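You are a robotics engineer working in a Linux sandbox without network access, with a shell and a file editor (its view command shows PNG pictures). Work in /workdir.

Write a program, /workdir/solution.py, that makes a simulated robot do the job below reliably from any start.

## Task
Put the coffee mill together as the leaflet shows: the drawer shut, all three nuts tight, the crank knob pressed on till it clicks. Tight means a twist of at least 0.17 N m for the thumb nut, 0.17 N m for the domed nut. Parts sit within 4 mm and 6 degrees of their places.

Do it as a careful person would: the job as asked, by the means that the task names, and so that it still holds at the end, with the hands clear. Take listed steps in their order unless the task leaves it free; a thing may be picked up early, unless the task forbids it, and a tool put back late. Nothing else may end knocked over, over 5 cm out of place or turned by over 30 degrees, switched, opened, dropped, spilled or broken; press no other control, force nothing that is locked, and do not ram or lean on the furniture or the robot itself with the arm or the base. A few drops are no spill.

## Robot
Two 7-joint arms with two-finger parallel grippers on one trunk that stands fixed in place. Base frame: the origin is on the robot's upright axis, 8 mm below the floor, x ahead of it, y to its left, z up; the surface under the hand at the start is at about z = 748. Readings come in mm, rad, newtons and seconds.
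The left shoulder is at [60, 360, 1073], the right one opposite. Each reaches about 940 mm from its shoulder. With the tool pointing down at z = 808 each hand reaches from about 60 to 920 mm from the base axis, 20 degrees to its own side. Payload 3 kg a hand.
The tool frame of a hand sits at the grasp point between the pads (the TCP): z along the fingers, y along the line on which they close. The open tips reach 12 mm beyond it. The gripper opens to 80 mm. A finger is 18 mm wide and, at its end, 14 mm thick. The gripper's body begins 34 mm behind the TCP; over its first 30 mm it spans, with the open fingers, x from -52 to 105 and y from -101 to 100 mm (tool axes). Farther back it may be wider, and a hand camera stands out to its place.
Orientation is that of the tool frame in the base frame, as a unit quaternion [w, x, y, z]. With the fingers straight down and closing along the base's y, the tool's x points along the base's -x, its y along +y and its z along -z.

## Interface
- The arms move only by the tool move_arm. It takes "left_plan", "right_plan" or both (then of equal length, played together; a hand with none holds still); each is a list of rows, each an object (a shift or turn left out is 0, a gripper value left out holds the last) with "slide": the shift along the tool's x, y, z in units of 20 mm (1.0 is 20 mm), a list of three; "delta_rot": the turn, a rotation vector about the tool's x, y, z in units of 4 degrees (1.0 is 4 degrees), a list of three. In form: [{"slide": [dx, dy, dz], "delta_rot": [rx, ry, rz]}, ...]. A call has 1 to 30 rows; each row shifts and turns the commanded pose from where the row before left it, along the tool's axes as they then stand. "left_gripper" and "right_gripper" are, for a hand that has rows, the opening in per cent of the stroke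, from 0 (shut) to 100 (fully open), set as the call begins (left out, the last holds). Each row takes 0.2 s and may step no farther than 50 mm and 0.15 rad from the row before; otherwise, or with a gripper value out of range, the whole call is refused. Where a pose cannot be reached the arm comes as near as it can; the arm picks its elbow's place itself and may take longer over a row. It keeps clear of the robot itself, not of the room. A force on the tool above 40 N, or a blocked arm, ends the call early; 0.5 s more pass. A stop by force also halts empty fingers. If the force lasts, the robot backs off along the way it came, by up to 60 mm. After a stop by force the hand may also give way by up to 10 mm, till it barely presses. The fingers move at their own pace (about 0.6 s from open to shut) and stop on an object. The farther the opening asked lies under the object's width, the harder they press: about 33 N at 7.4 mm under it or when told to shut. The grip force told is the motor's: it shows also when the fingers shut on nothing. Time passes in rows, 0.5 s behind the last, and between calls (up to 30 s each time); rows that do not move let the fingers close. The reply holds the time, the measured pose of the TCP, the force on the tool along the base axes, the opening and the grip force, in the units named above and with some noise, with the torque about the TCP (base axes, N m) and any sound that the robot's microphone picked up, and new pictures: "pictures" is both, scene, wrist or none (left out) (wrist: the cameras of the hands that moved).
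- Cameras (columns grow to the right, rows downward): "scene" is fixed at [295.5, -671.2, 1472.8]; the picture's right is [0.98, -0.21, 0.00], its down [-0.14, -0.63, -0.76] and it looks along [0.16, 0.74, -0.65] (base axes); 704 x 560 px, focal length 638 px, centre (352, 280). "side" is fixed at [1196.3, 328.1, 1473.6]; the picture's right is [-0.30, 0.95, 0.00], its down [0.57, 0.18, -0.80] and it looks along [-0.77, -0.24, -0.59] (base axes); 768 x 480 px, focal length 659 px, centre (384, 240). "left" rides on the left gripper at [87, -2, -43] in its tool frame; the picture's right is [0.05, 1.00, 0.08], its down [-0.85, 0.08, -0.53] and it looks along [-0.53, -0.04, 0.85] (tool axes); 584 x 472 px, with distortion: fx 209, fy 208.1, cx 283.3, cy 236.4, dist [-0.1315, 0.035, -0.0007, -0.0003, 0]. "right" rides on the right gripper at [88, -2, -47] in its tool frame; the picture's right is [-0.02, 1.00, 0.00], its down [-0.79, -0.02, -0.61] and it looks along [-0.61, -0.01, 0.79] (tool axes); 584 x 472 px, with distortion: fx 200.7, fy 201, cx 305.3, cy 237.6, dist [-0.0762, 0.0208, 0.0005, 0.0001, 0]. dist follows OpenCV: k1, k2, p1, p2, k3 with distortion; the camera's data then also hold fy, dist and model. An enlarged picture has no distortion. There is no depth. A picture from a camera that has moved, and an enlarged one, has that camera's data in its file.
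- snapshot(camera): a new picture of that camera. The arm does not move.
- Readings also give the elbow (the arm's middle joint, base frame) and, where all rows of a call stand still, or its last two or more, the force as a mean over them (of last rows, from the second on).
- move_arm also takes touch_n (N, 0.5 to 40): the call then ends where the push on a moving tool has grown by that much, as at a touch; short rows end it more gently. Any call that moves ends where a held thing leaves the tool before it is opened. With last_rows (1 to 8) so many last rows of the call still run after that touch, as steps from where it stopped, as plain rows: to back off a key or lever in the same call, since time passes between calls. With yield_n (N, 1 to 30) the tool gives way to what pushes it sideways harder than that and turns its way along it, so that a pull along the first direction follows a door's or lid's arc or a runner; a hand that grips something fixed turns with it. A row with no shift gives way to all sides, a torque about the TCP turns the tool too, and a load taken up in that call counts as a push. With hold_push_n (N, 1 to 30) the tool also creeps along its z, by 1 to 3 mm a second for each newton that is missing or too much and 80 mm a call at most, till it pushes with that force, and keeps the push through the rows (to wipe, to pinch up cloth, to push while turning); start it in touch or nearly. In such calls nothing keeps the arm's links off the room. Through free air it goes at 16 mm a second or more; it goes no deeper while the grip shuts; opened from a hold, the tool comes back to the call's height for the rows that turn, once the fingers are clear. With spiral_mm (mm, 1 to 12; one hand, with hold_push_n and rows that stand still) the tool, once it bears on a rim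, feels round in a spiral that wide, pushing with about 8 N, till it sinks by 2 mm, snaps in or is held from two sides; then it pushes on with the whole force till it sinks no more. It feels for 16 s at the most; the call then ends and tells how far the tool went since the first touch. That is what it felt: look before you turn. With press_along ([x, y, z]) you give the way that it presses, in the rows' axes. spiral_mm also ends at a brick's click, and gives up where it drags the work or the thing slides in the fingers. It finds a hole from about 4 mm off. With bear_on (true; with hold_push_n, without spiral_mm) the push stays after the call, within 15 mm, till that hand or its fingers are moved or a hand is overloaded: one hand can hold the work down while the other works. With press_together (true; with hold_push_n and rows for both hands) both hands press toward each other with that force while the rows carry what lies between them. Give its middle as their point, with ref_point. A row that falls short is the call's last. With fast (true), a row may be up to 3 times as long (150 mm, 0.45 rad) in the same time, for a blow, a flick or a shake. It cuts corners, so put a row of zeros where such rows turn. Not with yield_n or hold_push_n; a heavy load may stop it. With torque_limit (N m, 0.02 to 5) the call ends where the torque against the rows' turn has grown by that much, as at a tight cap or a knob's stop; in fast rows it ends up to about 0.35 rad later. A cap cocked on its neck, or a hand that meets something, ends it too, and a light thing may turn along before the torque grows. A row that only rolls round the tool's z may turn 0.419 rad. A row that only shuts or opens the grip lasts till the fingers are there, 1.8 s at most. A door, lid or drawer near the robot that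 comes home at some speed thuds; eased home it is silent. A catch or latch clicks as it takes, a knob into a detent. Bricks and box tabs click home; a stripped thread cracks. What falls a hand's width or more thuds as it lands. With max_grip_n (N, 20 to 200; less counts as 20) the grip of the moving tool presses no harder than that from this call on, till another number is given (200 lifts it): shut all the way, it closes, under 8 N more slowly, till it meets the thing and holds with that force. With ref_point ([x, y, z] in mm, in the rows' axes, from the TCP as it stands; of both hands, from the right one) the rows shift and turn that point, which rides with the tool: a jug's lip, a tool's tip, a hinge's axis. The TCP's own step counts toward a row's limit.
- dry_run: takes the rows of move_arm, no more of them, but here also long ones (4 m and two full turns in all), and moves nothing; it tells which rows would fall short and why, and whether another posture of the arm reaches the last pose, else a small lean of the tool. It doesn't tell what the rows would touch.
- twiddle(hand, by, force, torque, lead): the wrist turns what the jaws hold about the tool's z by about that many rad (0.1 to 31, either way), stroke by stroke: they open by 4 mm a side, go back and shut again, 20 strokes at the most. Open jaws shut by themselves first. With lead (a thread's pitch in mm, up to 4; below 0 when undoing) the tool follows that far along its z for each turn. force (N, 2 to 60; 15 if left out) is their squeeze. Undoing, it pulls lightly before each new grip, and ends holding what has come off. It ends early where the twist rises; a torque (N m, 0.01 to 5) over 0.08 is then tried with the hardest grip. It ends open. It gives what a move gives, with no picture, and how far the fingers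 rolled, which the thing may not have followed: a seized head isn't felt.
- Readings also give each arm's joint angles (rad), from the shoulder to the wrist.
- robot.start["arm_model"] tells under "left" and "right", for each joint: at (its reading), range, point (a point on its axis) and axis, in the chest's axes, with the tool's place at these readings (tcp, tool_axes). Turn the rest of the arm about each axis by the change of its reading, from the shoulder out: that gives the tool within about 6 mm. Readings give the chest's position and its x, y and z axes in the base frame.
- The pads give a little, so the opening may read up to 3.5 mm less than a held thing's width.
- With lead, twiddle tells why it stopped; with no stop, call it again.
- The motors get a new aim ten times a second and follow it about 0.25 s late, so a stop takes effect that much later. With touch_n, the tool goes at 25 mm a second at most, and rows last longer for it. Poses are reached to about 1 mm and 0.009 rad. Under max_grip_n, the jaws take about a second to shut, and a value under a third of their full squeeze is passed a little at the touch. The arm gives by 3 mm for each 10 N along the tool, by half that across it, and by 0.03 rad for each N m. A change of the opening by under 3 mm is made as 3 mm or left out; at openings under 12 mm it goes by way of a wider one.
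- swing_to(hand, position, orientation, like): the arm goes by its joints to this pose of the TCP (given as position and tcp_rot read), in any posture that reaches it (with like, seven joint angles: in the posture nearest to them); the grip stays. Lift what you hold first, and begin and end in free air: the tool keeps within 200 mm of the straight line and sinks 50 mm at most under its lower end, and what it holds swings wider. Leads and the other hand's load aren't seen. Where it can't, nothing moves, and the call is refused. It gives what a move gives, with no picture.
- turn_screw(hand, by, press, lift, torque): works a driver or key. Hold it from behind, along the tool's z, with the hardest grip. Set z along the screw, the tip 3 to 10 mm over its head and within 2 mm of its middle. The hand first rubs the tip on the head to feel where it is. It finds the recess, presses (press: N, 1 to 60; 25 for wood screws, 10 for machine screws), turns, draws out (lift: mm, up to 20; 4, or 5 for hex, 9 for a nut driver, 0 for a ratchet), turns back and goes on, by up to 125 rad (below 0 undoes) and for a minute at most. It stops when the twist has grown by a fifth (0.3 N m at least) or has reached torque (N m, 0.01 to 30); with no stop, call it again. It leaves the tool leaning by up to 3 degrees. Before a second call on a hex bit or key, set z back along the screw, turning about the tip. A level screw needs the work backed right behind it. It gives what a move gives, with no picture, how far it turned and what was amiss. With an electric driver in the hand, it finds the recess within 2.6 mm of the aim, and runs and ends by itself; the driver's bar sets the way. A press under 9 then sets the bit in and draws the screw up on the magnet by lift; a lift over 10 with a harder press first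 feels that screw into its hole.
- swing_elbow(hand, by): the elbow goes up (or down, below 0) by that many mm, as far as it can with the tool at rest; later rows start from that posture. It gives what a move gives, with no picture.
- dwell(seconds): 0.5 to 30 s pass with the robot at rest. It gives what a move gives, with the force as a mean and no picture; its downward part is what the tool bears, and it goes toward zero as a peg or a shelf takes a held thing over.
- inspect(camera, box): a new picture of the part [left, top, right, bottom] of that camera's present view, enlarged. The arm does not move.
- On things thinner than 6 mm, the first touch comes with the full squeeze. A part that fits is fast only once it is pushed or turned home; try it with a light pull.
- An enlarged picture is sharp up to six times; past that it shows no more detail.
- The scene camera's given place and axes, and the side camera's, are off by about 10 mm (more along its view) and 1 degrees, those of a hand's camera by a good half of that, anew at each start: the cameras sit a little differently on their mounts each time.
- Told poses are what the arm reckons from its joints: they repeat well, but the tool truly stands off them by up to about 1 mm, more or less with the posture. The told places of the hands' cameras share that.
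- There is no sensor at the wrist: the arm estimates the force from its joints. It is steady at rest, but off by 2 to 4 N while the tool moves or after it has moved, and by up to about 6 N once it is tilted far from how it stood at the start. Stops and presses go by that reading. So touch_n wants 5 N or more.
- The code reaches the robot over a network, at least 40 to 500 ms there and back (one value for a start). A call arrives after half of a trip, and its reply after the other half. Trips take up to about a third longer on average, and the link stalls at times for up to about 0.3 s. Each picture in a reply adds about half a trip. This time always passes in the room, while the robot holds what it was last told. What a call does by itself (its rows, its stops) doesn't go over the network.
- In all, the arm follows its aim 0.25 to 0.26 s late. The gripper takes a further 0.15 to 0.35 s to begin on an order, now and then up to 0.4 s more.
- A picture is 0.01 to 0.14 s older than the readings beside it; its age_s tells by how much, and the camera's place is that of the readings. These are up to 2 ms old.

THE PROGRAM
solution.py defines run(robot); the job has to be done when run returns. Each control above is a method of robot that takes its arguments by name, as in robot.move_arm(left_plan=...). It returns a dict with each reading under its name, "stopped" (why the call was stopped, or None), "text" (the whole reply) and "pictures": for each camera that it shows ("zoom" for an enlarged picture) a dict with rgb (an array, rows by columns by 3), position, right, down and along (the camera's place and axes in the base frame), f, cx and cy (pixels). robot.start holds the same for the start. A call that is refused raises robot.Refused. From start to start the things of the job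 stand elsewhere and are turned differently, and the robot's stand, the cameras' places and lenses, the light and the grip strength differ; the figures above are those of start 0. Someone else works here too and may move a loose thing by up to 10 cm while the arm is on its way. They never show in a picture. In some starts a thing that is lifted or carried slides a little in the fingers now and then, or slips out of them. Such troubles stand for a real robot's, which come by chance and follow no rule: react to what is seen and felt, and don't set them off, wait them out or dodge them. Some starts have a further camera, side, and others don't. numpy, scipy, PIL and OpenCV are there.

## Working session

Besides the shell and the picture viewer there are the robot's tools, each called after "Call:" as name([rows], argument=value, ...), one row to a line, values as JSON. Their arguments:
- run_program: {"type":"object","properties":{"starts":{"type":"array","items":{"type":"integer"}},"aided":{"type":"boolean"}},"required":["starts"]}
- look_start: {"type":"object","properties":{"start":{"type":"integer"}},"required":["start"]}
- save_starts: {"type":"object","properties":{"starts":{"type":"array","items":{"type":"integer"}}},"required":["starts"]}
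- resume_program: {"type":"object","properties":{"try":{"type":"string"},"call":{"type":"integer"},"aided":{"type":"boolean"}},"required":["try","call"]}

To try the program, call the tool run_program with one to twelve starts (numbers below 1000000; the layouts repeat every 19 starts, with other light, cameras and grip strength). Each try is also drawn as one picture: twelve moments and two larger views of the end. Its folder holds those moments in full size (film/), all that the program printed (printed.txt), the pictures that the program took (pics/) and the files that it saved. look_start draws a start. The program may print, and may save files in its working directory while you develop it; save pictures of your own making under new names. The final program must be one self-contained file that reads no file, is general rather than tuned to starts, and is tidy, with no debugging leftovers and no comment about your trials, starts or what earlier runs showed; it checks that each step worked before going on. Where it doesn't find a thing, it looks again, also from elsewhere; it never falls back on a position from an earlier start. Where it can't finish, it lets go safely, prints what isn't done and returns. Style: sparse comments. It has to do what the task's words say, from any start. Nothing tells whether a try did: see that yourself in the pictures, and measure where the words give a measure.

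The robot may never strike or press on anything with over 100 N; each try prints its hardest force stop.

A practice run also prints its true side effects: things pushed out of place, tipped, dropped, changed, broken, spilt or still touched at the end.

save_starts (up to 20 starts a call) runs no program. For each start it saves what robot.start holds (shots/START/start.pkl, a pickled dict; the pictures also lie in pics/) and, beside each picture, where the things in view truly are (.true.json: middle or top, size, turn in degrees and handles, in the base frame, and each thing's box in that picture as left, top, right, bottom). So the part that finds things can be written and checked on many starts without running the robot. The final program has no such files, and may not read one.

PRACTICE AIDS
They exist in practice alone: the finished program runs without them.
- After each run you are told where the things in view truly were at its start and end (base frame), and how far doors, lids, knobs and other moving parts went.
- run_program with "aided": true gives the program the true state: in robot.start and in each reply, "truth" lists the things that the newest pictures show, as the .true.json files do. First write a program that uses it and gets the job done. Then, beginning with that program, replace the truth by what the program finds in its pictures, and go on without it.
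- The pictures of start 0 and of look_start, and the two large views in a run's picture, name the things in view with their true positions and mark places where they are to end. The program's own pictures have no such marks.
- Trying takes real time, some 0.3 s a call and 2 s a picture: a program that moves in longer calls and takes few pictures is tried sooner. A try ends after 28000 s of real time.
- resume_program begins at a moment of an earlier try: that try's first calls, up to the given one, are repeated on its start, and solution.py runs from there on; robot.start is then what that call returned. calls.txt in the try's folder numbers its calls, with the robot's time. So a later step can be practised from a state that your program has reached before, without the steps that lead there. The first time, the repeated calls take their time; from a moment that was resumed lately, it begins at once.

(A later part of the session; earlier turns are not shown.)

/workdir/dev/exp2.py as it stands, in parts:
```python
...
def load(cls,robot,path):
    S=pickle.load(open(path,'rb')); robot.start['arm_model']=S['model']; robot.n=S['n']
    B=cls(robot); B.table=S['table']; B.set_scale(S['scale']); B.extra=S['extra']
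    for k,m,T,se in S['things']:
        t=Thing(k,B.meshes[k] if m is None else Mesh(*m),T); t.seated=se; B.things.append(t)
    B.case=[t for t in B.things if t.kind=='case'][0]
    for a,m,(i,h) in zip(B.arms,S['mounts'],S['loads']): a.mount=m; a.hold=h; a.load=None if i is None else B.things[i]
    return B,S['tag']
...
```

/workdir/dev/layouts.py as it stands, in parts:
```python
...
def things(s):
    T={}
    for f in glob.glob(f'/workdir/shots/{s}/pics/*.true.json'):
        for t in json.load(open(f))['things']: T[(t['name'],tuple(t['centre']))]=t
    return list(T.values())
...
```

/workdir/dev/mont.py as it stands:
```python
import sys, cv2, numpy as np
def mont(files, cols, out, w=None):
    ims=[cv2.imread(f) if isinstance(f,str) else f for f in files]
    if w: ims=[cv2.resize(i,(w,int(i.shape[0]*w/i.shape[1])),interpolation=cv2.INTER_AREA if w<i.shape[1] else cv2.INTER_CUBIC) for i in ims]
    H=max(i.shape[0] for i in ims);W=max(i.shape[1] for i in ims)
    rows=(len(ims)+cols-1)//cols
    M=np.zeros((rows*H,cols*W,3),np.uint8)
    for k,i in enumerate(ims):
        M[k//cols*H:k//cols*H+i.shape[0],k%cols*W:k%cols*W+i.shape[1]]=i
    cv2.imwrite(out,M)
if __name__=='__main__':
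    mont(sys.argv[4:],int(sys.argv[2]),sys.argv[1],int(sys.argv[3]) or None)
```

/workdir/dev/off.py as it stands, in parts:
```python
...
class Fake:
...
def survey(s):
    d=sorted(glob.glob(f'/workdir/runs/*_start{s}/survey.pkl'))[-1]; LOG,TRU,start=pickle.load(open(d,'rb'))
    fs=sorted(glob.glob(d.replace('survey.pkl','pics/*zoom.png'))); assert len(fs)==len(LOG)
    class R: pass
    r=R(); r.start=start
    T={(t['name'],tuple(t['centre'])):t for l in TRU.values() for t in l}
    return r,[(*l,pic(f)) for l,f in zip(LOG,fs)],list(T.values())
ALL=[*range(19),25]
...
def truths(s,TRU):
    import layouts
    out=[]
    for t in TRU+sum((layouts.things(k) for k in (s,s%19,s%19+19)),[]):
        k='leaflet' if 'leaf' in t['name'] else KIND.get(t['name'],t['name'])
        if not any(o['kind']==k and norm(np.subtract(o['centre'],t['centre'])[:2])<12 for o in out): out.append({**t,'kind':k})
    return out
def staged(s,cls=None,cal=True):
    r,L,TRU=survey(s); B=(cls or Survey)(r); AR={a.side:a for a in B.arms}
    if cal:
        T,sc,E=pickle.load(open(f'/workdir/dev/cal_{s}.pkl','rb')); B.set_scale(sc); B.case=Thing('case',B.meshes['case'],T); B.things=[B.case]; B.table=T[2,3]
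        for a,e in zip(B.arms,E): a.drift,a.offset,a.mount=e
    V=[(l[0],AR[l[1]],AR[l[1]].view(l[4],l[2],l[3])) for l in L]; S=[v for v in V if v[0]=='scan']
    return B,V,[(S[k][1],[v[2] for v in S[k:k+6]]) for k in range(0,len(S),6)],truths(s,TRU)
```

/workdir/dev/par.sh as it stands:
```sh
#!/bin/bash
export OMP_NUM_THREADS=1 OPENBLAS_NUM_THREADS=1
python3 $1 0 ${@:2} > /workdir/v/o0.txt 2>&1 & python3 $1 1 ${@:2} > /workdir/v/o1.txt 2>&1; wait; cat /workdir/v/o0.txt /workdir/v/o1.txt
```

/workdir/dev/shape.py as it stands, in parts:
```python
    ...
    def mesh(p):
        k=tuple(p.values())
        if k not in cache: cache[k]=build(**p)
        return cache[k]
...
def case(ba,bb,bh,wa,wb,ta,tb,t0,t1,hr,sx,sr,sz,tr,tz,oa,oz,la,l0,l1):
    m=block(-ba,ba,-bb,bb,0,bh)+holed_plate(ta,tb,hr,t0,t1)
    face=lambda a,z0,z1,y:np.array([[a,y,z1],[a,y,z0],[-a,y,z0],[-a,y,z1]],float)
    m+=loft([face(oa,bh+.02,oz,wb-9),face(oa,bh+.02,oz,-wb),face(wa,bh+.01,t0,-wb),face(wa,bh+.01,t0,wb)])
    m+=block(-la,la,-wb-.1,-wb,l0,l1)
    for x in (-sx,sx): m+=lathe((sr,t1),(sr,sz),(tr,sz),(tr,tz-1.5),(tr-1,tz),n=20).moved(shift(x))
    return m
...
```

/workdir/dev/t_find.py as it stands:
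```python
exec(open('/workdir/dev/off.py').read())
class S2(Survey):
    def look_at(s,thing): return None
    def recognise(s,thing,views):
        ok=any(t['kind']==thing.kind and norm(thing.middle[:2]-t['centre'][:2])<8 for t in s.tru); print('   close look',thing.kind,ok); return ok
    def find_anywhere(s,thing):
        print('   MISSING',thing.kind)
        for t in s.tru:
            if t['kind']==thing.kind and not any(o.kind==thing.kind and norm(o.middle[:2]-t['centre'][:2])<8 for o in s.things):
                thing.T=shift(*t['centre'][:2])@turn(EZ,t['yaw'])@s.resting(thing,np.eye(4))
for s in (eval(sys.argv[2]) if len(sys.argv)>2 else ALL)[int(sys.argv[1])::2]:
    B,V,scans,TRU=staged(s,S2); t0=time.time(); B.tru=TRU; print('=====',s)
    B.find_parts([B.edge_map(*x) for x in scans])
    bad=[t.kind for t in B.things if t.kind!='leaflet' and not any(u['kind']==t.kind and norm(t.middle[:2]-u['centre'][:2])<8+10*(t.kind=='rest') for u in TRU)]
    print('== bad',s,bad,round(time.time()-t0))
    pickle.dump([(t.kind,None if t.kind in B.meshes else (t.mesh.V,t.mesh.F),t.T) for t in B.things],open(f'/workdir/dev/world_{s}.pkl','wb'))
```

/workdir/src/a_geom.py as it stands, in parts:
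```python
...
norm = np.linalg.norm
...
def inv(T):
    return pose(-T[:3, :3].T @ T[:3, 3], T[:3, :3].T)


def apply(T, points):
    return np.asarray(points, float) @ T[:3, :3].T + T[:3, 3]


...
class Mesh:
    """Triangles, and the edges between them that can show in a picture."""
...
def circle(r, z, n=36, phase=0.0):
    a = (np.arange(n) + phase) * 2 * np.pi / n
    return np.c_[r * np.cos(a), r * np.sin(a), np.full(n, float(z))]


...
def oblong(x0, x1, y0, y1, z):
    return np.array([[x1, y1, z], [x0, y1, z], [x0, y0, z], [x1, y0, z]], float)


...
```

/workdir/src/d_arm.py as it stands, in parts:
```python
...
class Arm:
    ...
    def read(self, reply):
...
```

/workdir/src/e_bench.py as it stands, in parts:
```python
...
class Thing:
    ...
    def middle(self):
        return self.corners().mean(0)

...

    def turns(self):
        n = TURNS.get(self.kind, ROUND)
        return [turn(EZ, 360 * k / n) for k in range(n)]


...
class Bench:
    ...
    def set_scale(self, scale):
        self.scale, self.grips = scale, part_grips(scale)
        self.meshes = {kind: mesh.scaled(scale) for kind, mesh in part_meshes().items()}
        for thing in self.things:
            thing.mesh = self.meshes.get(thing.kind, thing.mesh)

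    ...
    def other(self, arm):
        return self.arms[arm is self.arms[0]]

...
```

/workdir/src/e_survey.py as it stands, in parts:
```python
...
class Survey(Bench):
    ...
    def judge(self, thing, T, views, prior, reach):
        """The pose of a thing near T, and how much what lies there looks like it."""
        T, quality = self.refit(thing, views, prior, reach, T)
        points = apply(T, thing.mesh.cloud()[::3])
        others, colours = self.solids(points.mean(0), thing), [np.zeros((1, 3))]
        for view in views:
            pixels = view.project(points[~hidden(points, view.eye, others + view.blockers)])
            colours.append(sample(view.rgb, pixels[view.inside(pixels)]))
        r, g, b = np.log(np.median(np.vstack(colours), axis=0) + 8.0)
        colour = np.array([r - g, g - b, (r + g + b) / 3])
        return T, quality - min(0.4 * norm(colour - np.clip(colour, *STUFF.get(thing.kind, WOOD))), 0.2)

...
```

```bash
cd /workdir && cat >> dev/off.py <<'EOF'
def world(s,cls):
    r=Fake(s); B=cls(r)
    T,sc,E=pickle.load(open(f'/workdir/dev/cal_{s}.pkl','rb')); B.set_scale(sc); B.table=T[2,3]
    B.things=[Thing(k,B.meshes[k] if m is None else Mesh(*m),T) for k,m,T in pickle.load(open(f'/workdir/dev/world_{s}.pkl','rb'))]; B.case=B.things[0]
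    return B
def topview(B,title='',k=.36,extra=()):
    im=np.full((int(780*k),int(1250*k),3),255,np.uint8); px=lambda P:np.c_[(730-P[:,1])*k,(1000-P[:,0])*k].astype(np.int32)
    for a in B.arms:
        for r in (400,700): cv2.circle(im,tuple(px(a.shoulder[None])[0].tolist()),int(r*k),(230,230,230))
    for t in B.things:
        cv2.polylines(im,[cv2.convexHull(px(apply(t.T,t.mesh.V)))],True,(0,0,0)); cv2.putText(im,t.kind[:2],tuple((px(t.middle[None])[0]+[-7,3]).tolist()),0,.35,(255,0,0))
    cv2.polylines(im,[px(apply(B.case.T,oblong(-48,48,-195,-66,0)))],True,(0,0,255))
    for P,c in extra: cv2.polylines(im,[px(P)],True,c)
    cv2.putText(im,title,(5,16),0,.5,(0,0,200),1); cv2.rectangle(im,(0,0),im.shape[1::-1],0)
    return im
EOF
cat > dev/t.py <<'EOF'
exec(open('/workdir/dev/off.py').read())
mont([topview(world(s,Survey),str(s)) for s in range(19)],4,'v/a.png')
for s,k in ((3,'bridge'),(5,'domed nut'),(13,'domed nut'),(13,'thumb nut'),(4,'rest'),(8,'rest'),(10,'holder'),(9,'holder')):
    r,L,TRU=survey(s); print(s,k,[t['centre'] for t in truths(s,TRU) if t['kind']==k],[t.middle for t in world(s,Survey).things if t.kind==k])
EOF
python3 dev/t.py; grep -A22 "===== 3$" v/o1.txt | grep bridge | head -1;  grep -A32 -E "===== (5|13)$" v/o1.txt | grep -E "find.*nut"
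```

```text
3 bridge [[607.0, 143.0, 750.0]] [array([607. , 143. , 736.6])]
5 domed nut [[666.0, -374.0, 745.0]] [array([ 666.  , -374.  ,  744.14])]
13 domed nut [[427.0, 92.0, 752.0]] [array([427.  ,  92.  , 751.44])]
13 thumb nut [[637.0, 232.0, 749.0], [453.0, -149.0, 749.0]] [array([637.06, 231.68, 748.56]), array([425.66,  91.16, 748.51])]
4 rest [[636.0, 79.0, 756.0]] [array([627.52, 341.13, 756.12])]
8 rest [] [array([849.46, 283.69, 738.43])]
10 holder [] [array([594.67, 479.54, 750.22])]
9 holder [] [array([602.9 , 196.96, 760.36])]
 find bridge [([735.0, 282.0], 0.71), ([729.0, 310.0], 0.71), ([739.0, 266.0], 0.7)]
 find thumb nut [([406.0, 122.0], 0.68), ([567.0, -55.0], 0.67), ([664.0, -373.0], 0.5)]
 find thumb nut [([567.0, -55.0], 0.67), ([407.0, 119.0], 0.56), ([664.0, -373.0], 0.5)]
 find domed nut [([407.0, 117.0], 0.51), ([564.0, -59.0], 0.5), ([402.0, -27.0], 0.5)]
 find thumb nut [([426.0, 91.0], 0.61), ([637.0, 232.0], 0.6), ([452.0, -149.0], 0.54)]
 find thumb nut [([426.0, 91.0], 0.61), ([452.0, -149.0], 0.54), ([634.0, 234.0], 0.47)]
 find domed nut [([453.0, -149.0], 0.41), ([641.0, 237.0], 0.39), ([514.0, 215.0], 0.37)]
```

View /workdir/v/a.png

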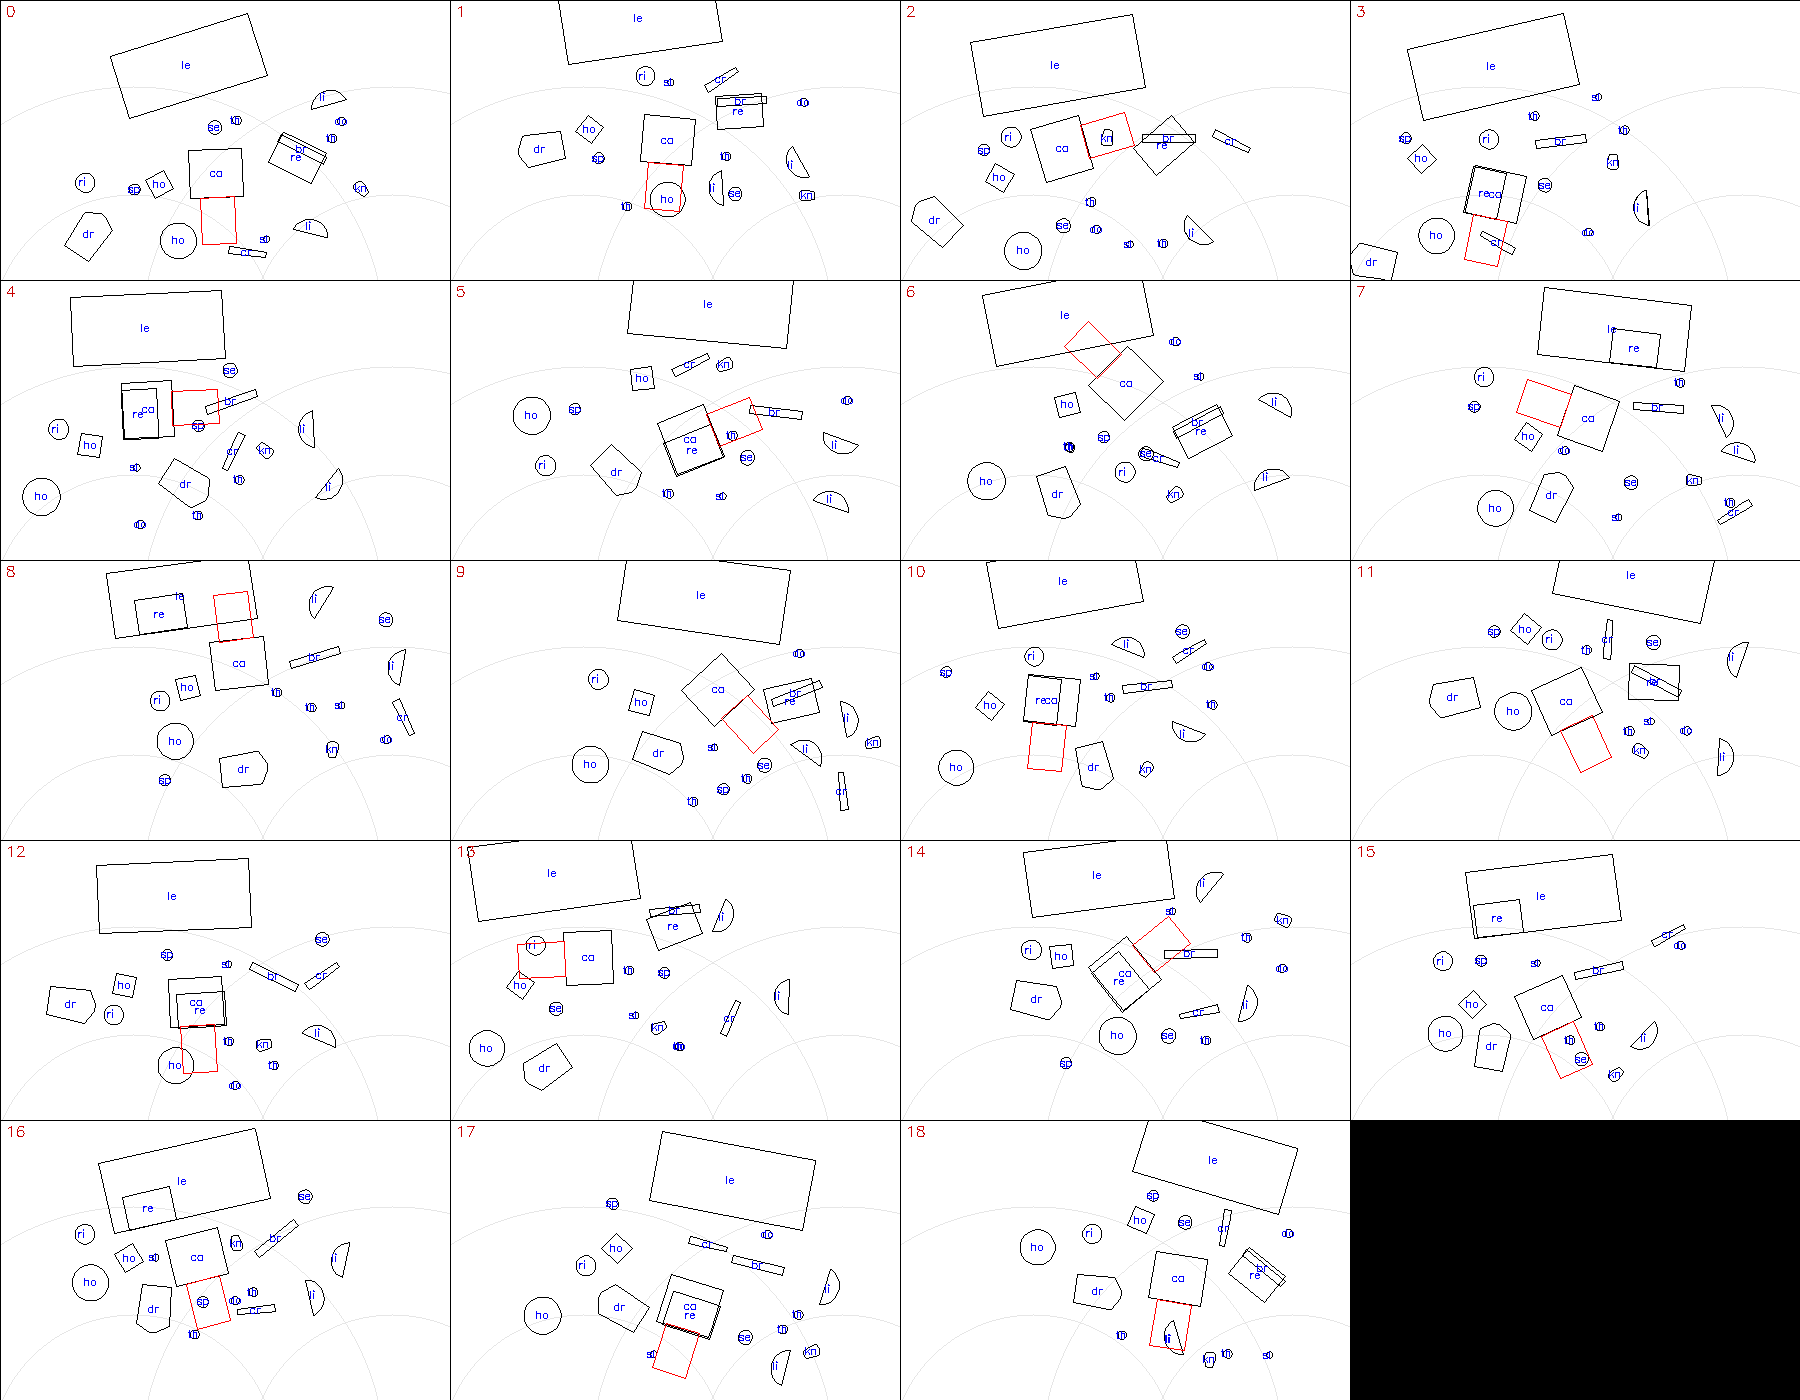

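```bash
cd /workdir && python3 - <<'EOF'
import re
p='src/e_bench.py'; s=open(p).read()
s=s.replace('''    def turns(self):''','''    def encloses(self, points, margin=(4, 4, -1)):
        p = apply(inv(self.T), points)
        return ((p > self.mesh.V.min(0) - np.abs(margin)) & (p < self.mesh.V.max(0) + margin)).all(1)

    def turns(self):''')
open(p,'w').write(s)
p='src/e_survey.py'; s=open(p).read()
s=s.replace('''        return T, quality - min(0.4 * norm(colour - np.clip(colour, *STUFF.get(thing.kind, WOOD))), 0.2)''','''        off_colour = norm(colour - np.clip(colour, *STUFF.get(thing.kind, WOOD)))
        overlap = max(other.encloses(points).mean() for other in self.things if other is not thing)
        return T, quality - min(0.4 * off_colour, 0.2) - 0.5 * max(overlap - 0.2, 0)''')
open(p,'w').write(s)
EOF
dev/par.sh dev/t_find.py | grep -E "^==|close.*False|MISSING|Error|File|line" | grep -v "=====" | cut -c1-150;  cat v/o0.txt v/o1.txt | grep -c "close look"; cat > dev/t.py <<'EOF'
exec(open('/workdir/dev/off.py').read())
mont([topview(world(s,Survey),str(s)) for s in ALL],4,'v/a.png')
EOF
python3 dev/t.py
```

```text
== bad 0 [] 34
== bad 2 [] 32
== bad 4 [] 34
   MISSING setting ring
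== bad 6 [] 31
== bad 8 ['rest'] 34
== bad 10 ['holder'] 35
== bad 12 [] 35
== bad 14 [] 34
== bad 16 [] 34
== bad 18 [] 37
== bad 1 [] 35
== bad 3 ['rest'] 35
== bad 5 [] 37
== bad 7 [] 35
== bad 9 ['holder'] 31
== bad 11 [] 36
   close look thumb nut False
   close look domed nut False
   MISSING domed nut
== bad 13 ['holder', 'thumb nut'] 31
== bad 15 [] 36
== bad 17 [] 36
== bad 25 [] 32
54
```

View /workdir/v/a.png

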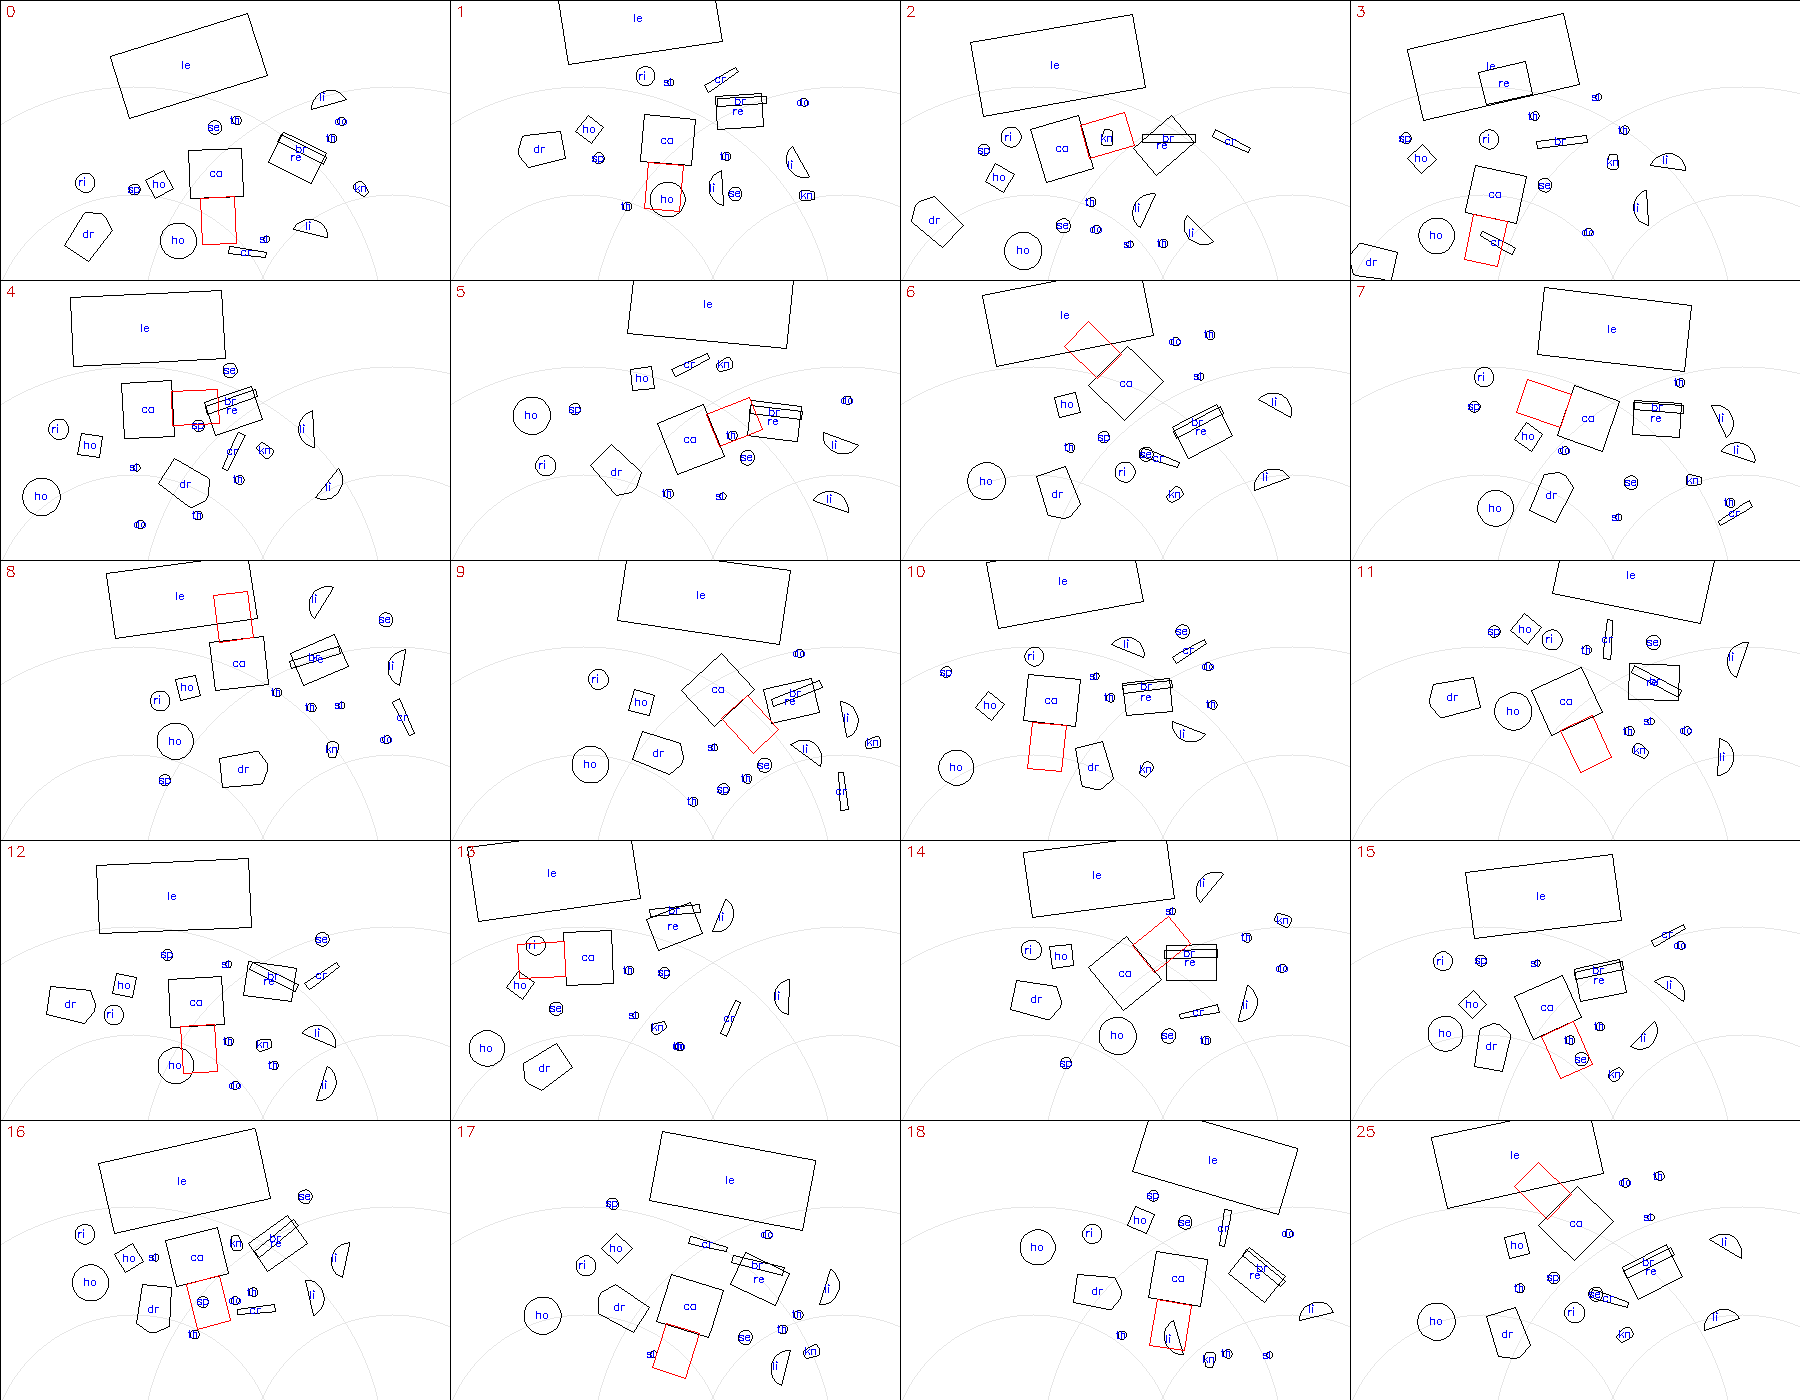

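```bash
cd /workdir && grep -A8 "===== 3$" v/o1.txt | cut -c1-150; grep -A22 "===== 6$" v/o0.txt | grep -E "crank|setting"; grep -A22 "===== 25$" v/o1.txt | grep -E "crank|setting"; grep -A26 "===== 13$" v/o1.txt | grep -E "nut"; cat v/o0.txt v/o1.txt | grep "find rest" | cut -c1-120
```

```text
===== 3
leaflet 0.61 [814.03 331.81 875.79]
 find drawer [([279.0, 704.0], 0.64), ([259.0, 608.0], 0.57), ([303.0, 639.0], 0.55)]
 find hopper [([345.0, 489.0], 0.72)]
 find bridge [([606.0, 142.0], 0.69), ([735.0, 282.0], 0.69), ([729.0, 310.0], 0.69)]
   close look bridge True
 find rest [([769.0, 298.0], 0.66), ([762.0, 330.0], 0.65), ([757.0, 347.0], 0.65)]
 find crank [([306.0, 284.0], 0.59), ([348.0, 355.0], 0.5)]
 find lid [([423.0, -109.0], 0.66), ([522.0, -153.0], 0.6), ([578.0, 158.0], 0.48)]
 find crank [([519.0, 49.0], 0.49), ([491.0, -36.0], 0.4)]
   close look crank True
 find setting ring []
   MISSING setting ring
 find crank [([516.0, 50.0], 0.55), ([490.0, -32.0], 0.47), ([536.0, 41.0], 0.42)]
 find setting ring [([516.0, 47.0], 0.36)]
   close look setting ring True
 find thumb nut [([426.0, 91.0], 0.61), ([637.0, 232.0], 0.6), ([452.0, -149.0], 0.54)]
   close look thumb nut False
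   close look thumb nut True
 find thumb nut [([426.0, 91.0], 0.61), ([452.0, -149.0], 0.54)]
 find domed nut [([453.0, -149.0], 0.41)]
   close look domed nut False
   MISSING domed nut
== bad 13 ['holder', 'thumb nut'] 31
 find rest [([561.0, -96.0], 0.59)]
 find rest [([596.0, -3.0], 0.61), ([601.0, 0.0], 0.41)]
 find rest [([637.0, 82.0], 0.55)]
 find rest [([579.0, -111.0], 0.55)]
 find rest [([723.0, -157.0], 0.54), ([849.0, 284.0], 0.41), ([858.0, 224.0], 0.38)]
 find rest [([619.0, 42.0], 0.54), ([610.0, 335.0], 0.37)]
 find rest [([606.0, -20.0], 0.54)]
 find rest [([659.0, -79.0], 0.51), ([658.0, 5.0], 0.44)]
 find rest [([657.0, -41.0], 0.53)]
 find rest [([569.0, -262.0], 0.61)]
 find rest [([691.0, -74.0], 0.5)]
 find rest [([769.0, 298.0], 0.66), ([762.0, 330.0], 0.65), ([757.0, 347.0], 0.65)]
 find rest [([608.0, -171.0], 0.55), ([526.0, 54.0], 0.39), ([890.0, 93.0], 0.36)]
 find rest [([614.0, -123.0], 0.56), ([810.0, -62.0], 0.43), ([806.0, -100.0], 0.38)]
 find rest [([608.0, -219.0], 0.61)]
 find rest [([661.0, -114.0], 0.53)]
 find rest [([760.0, 106.0], 0.55), ([778.0, 113.0], 0.44)]
 find rest [([609.0, 35.0], 0.53), ([782.0, 318.0], 0.44), ([794.0, 221.0], 0.43)]
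 find rest [([558.0, -131.0], 0.57)]
 find rest [([578.0, -111.0], 0.6), ([843.0, 293.0], 0.37), ([847.0, 275.0], 0.36)]
```

```bash
cd /workdir && python3 - <<'EOF'
p='src/e_bench.py'; s=open(p).read()
s=s.replace('''    def encloses(self, points, margin=(4, 4, -1)):
        p = apply(inv(self.T), points)
        return ((p > self.mesh.V.min(0) - np.abs(margin)) & (p < self.mesh.V.max(0) + margin)).all(1)
''','''    def encloses(self, points):
        p = apply(inv(self.T), points)
        return ((p > self.mesh.V.min(0) - 0.5) & (p < self.mesh.V.max(0) + 0.5)).all(1)
''')
open(p,'w').write(s)
p='src/e_survey.py'; s=open(p).read()
s=s.replace('''        return T, quality - min(0.4 * off_colour, 0.2) - 0.5 * max(overlap - 0.2, 0)''','''        unseen = 1 - max(map(len, colours)) / len(points)
        return T, quality - min(0.4 * off_colour, 0.2) - 0.5 * max(overlap - 0.4, 0) - max(unseen - 0.55, 0)''')
open(p,'w').write(s)
EOF
dev/par.sh dev/t_find.py | grep -E "^==|close.*False|MISSING|Error|File|line" | grep -v "=====" | grep -v "\[\]" | cut -c1-150;  cat v/o0.txt v/o1.txt | grep -c "close look";  cat v/o0.txt v/o1.txt | grep -E "find (lid|thumb)" | awk 'NR%2==0' | cut -c1-120
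```

```text
== bad 8 ['rest'] 30
== bad 10 ['holder'] 31
== bad 9 ['holder'] 27
   close look thumb nut False
   close look domed nut False
   MISSING domed nut
== bad 13 ['holder', 'thumb nut'] 27
53
 find lid [([698.0, -187.0], 0.66)]
 find thumb nut [([615.0, -193.0], 0.61), ([663.0, -218.0], 0.52)]
 find lid [([409.0, 30.0], 0.71), ([373.0, -113.0], 0.37)]
 find thumb nut [([438.0, 199.0], 0.61), ([364.0, 183.0], 0.48), ([321.0, 91.0], 0.37)]
 find lid [([586.0, -153.0], 0.72)]
 find thumb nut [([346.0, 180.0], 0.64), ([321.0, 339.0], 0.56), ([478.0, 350.0], 0.39)]
 find lid [([632.0, -305.0], 0.67)]
 find thumb nut [([848.0, -132.0], 0.54), ([825.0, -35.0], 0.47)]
 find lid [([874.0, -180.0], 0.63)]
 find thumb nut [([590.0, -136.0], 0.6), ([498.0, -346.0], 0.52)]
 find lid [([736.0, 101.0], 0.61)]
 find thumb nut [([597.0, -139.0], 0.55), ([701.0, -126.0], 0.49), ([623.0, 149.0], 0.37)]
 find lid [([327.0, -153.0], 0.72), ([433.0, -151.0], 0.38)]
 find thumb nut [([441.0, 93.0], 0.66), ([318.0, 75.0], 0.62), ([375.0, -28.0], 0.4)]
 find lid [([858.0, -146.0], 0.6)]
 find thumb nut [([728.0, -234.0], 0.56), ([641.0, -331.0], 0.51)]
 find lid [([607.0, -242.0], 0.72)]
 find thumb nut [([404.0, 189.0], 0.67), ([498.0, 77.0], 0.57), ([578.0, 103.0], 0.46)]
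 find lid [([444.0, -431.0], 0.72), ([399.0, -55.0], 0.38)]
 find thumb nut [([350.0, -181.0], 0.64), ([682.0, -349.0], 0.53), ([347.0, -297.0], 0.36)]
 find lid [([479.0, -39.0], 0.71)]
 find thumb nut [([426.0, 237.0], 0.65), ([717.0, -253.0], 0.53), ([569.0, -35.0], 0.38)]
 find lid [([522.0, -153.0], 0.6)]
 find thumb nut [([638.0, -34.0], 0.58), ([356.0, 71.0], 0.56)]
 find lid [([570.0, -360.0], 0.72)]
 find thumb nut [([567.0, -55.0], 0.67), ([664.0, -373.0], 0.5), ([400.0, -28.0], 0.48)]
 find lid [([497.0, -345.0], 0.68)]
 find thumb nut [([381.0, -327.0], 0.61), ([524.0, 133.0], 0.58), ([341.0, -16.0], 0.37)]
 find lid [([448.0, -251.0], 0.7)]
 find thumb nut [([392.0, -96.0], 0.57), ([740.0, -240.0], 0.52)]
 find lid [([453.0, -282.0], 0.73)]
 find thumb nut [([524.0, -47.0], 0.65), ([523.0, -206.0], 0.56)]
 find lid [([795.0, -7.0], 0.7)]
 find thumb nut [([426.0, 91.0], 0.61), ([452.0, -149.0], 0.54)]
 find lid [([571.0, -150.0], 0.56), ([469.0, -74.0], 0.36)]
 find thumb nut [([481.0, 35.0], 0.66), ([705.0, -189.0], 0.48)]
 find lid [([540.0, -300.0], 0.71)]
 find thumb nut [([418.0, -195.0], 0.68), ([679.0, -152.0], 0.51), ([350.0, 165.0], 0.39)]
 find lid [([630.0, -306.0], 0.7)]
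 find thumb nut [([533.0, 258.0], 0.66), ([824.0, -36.0], 0.54)]
```

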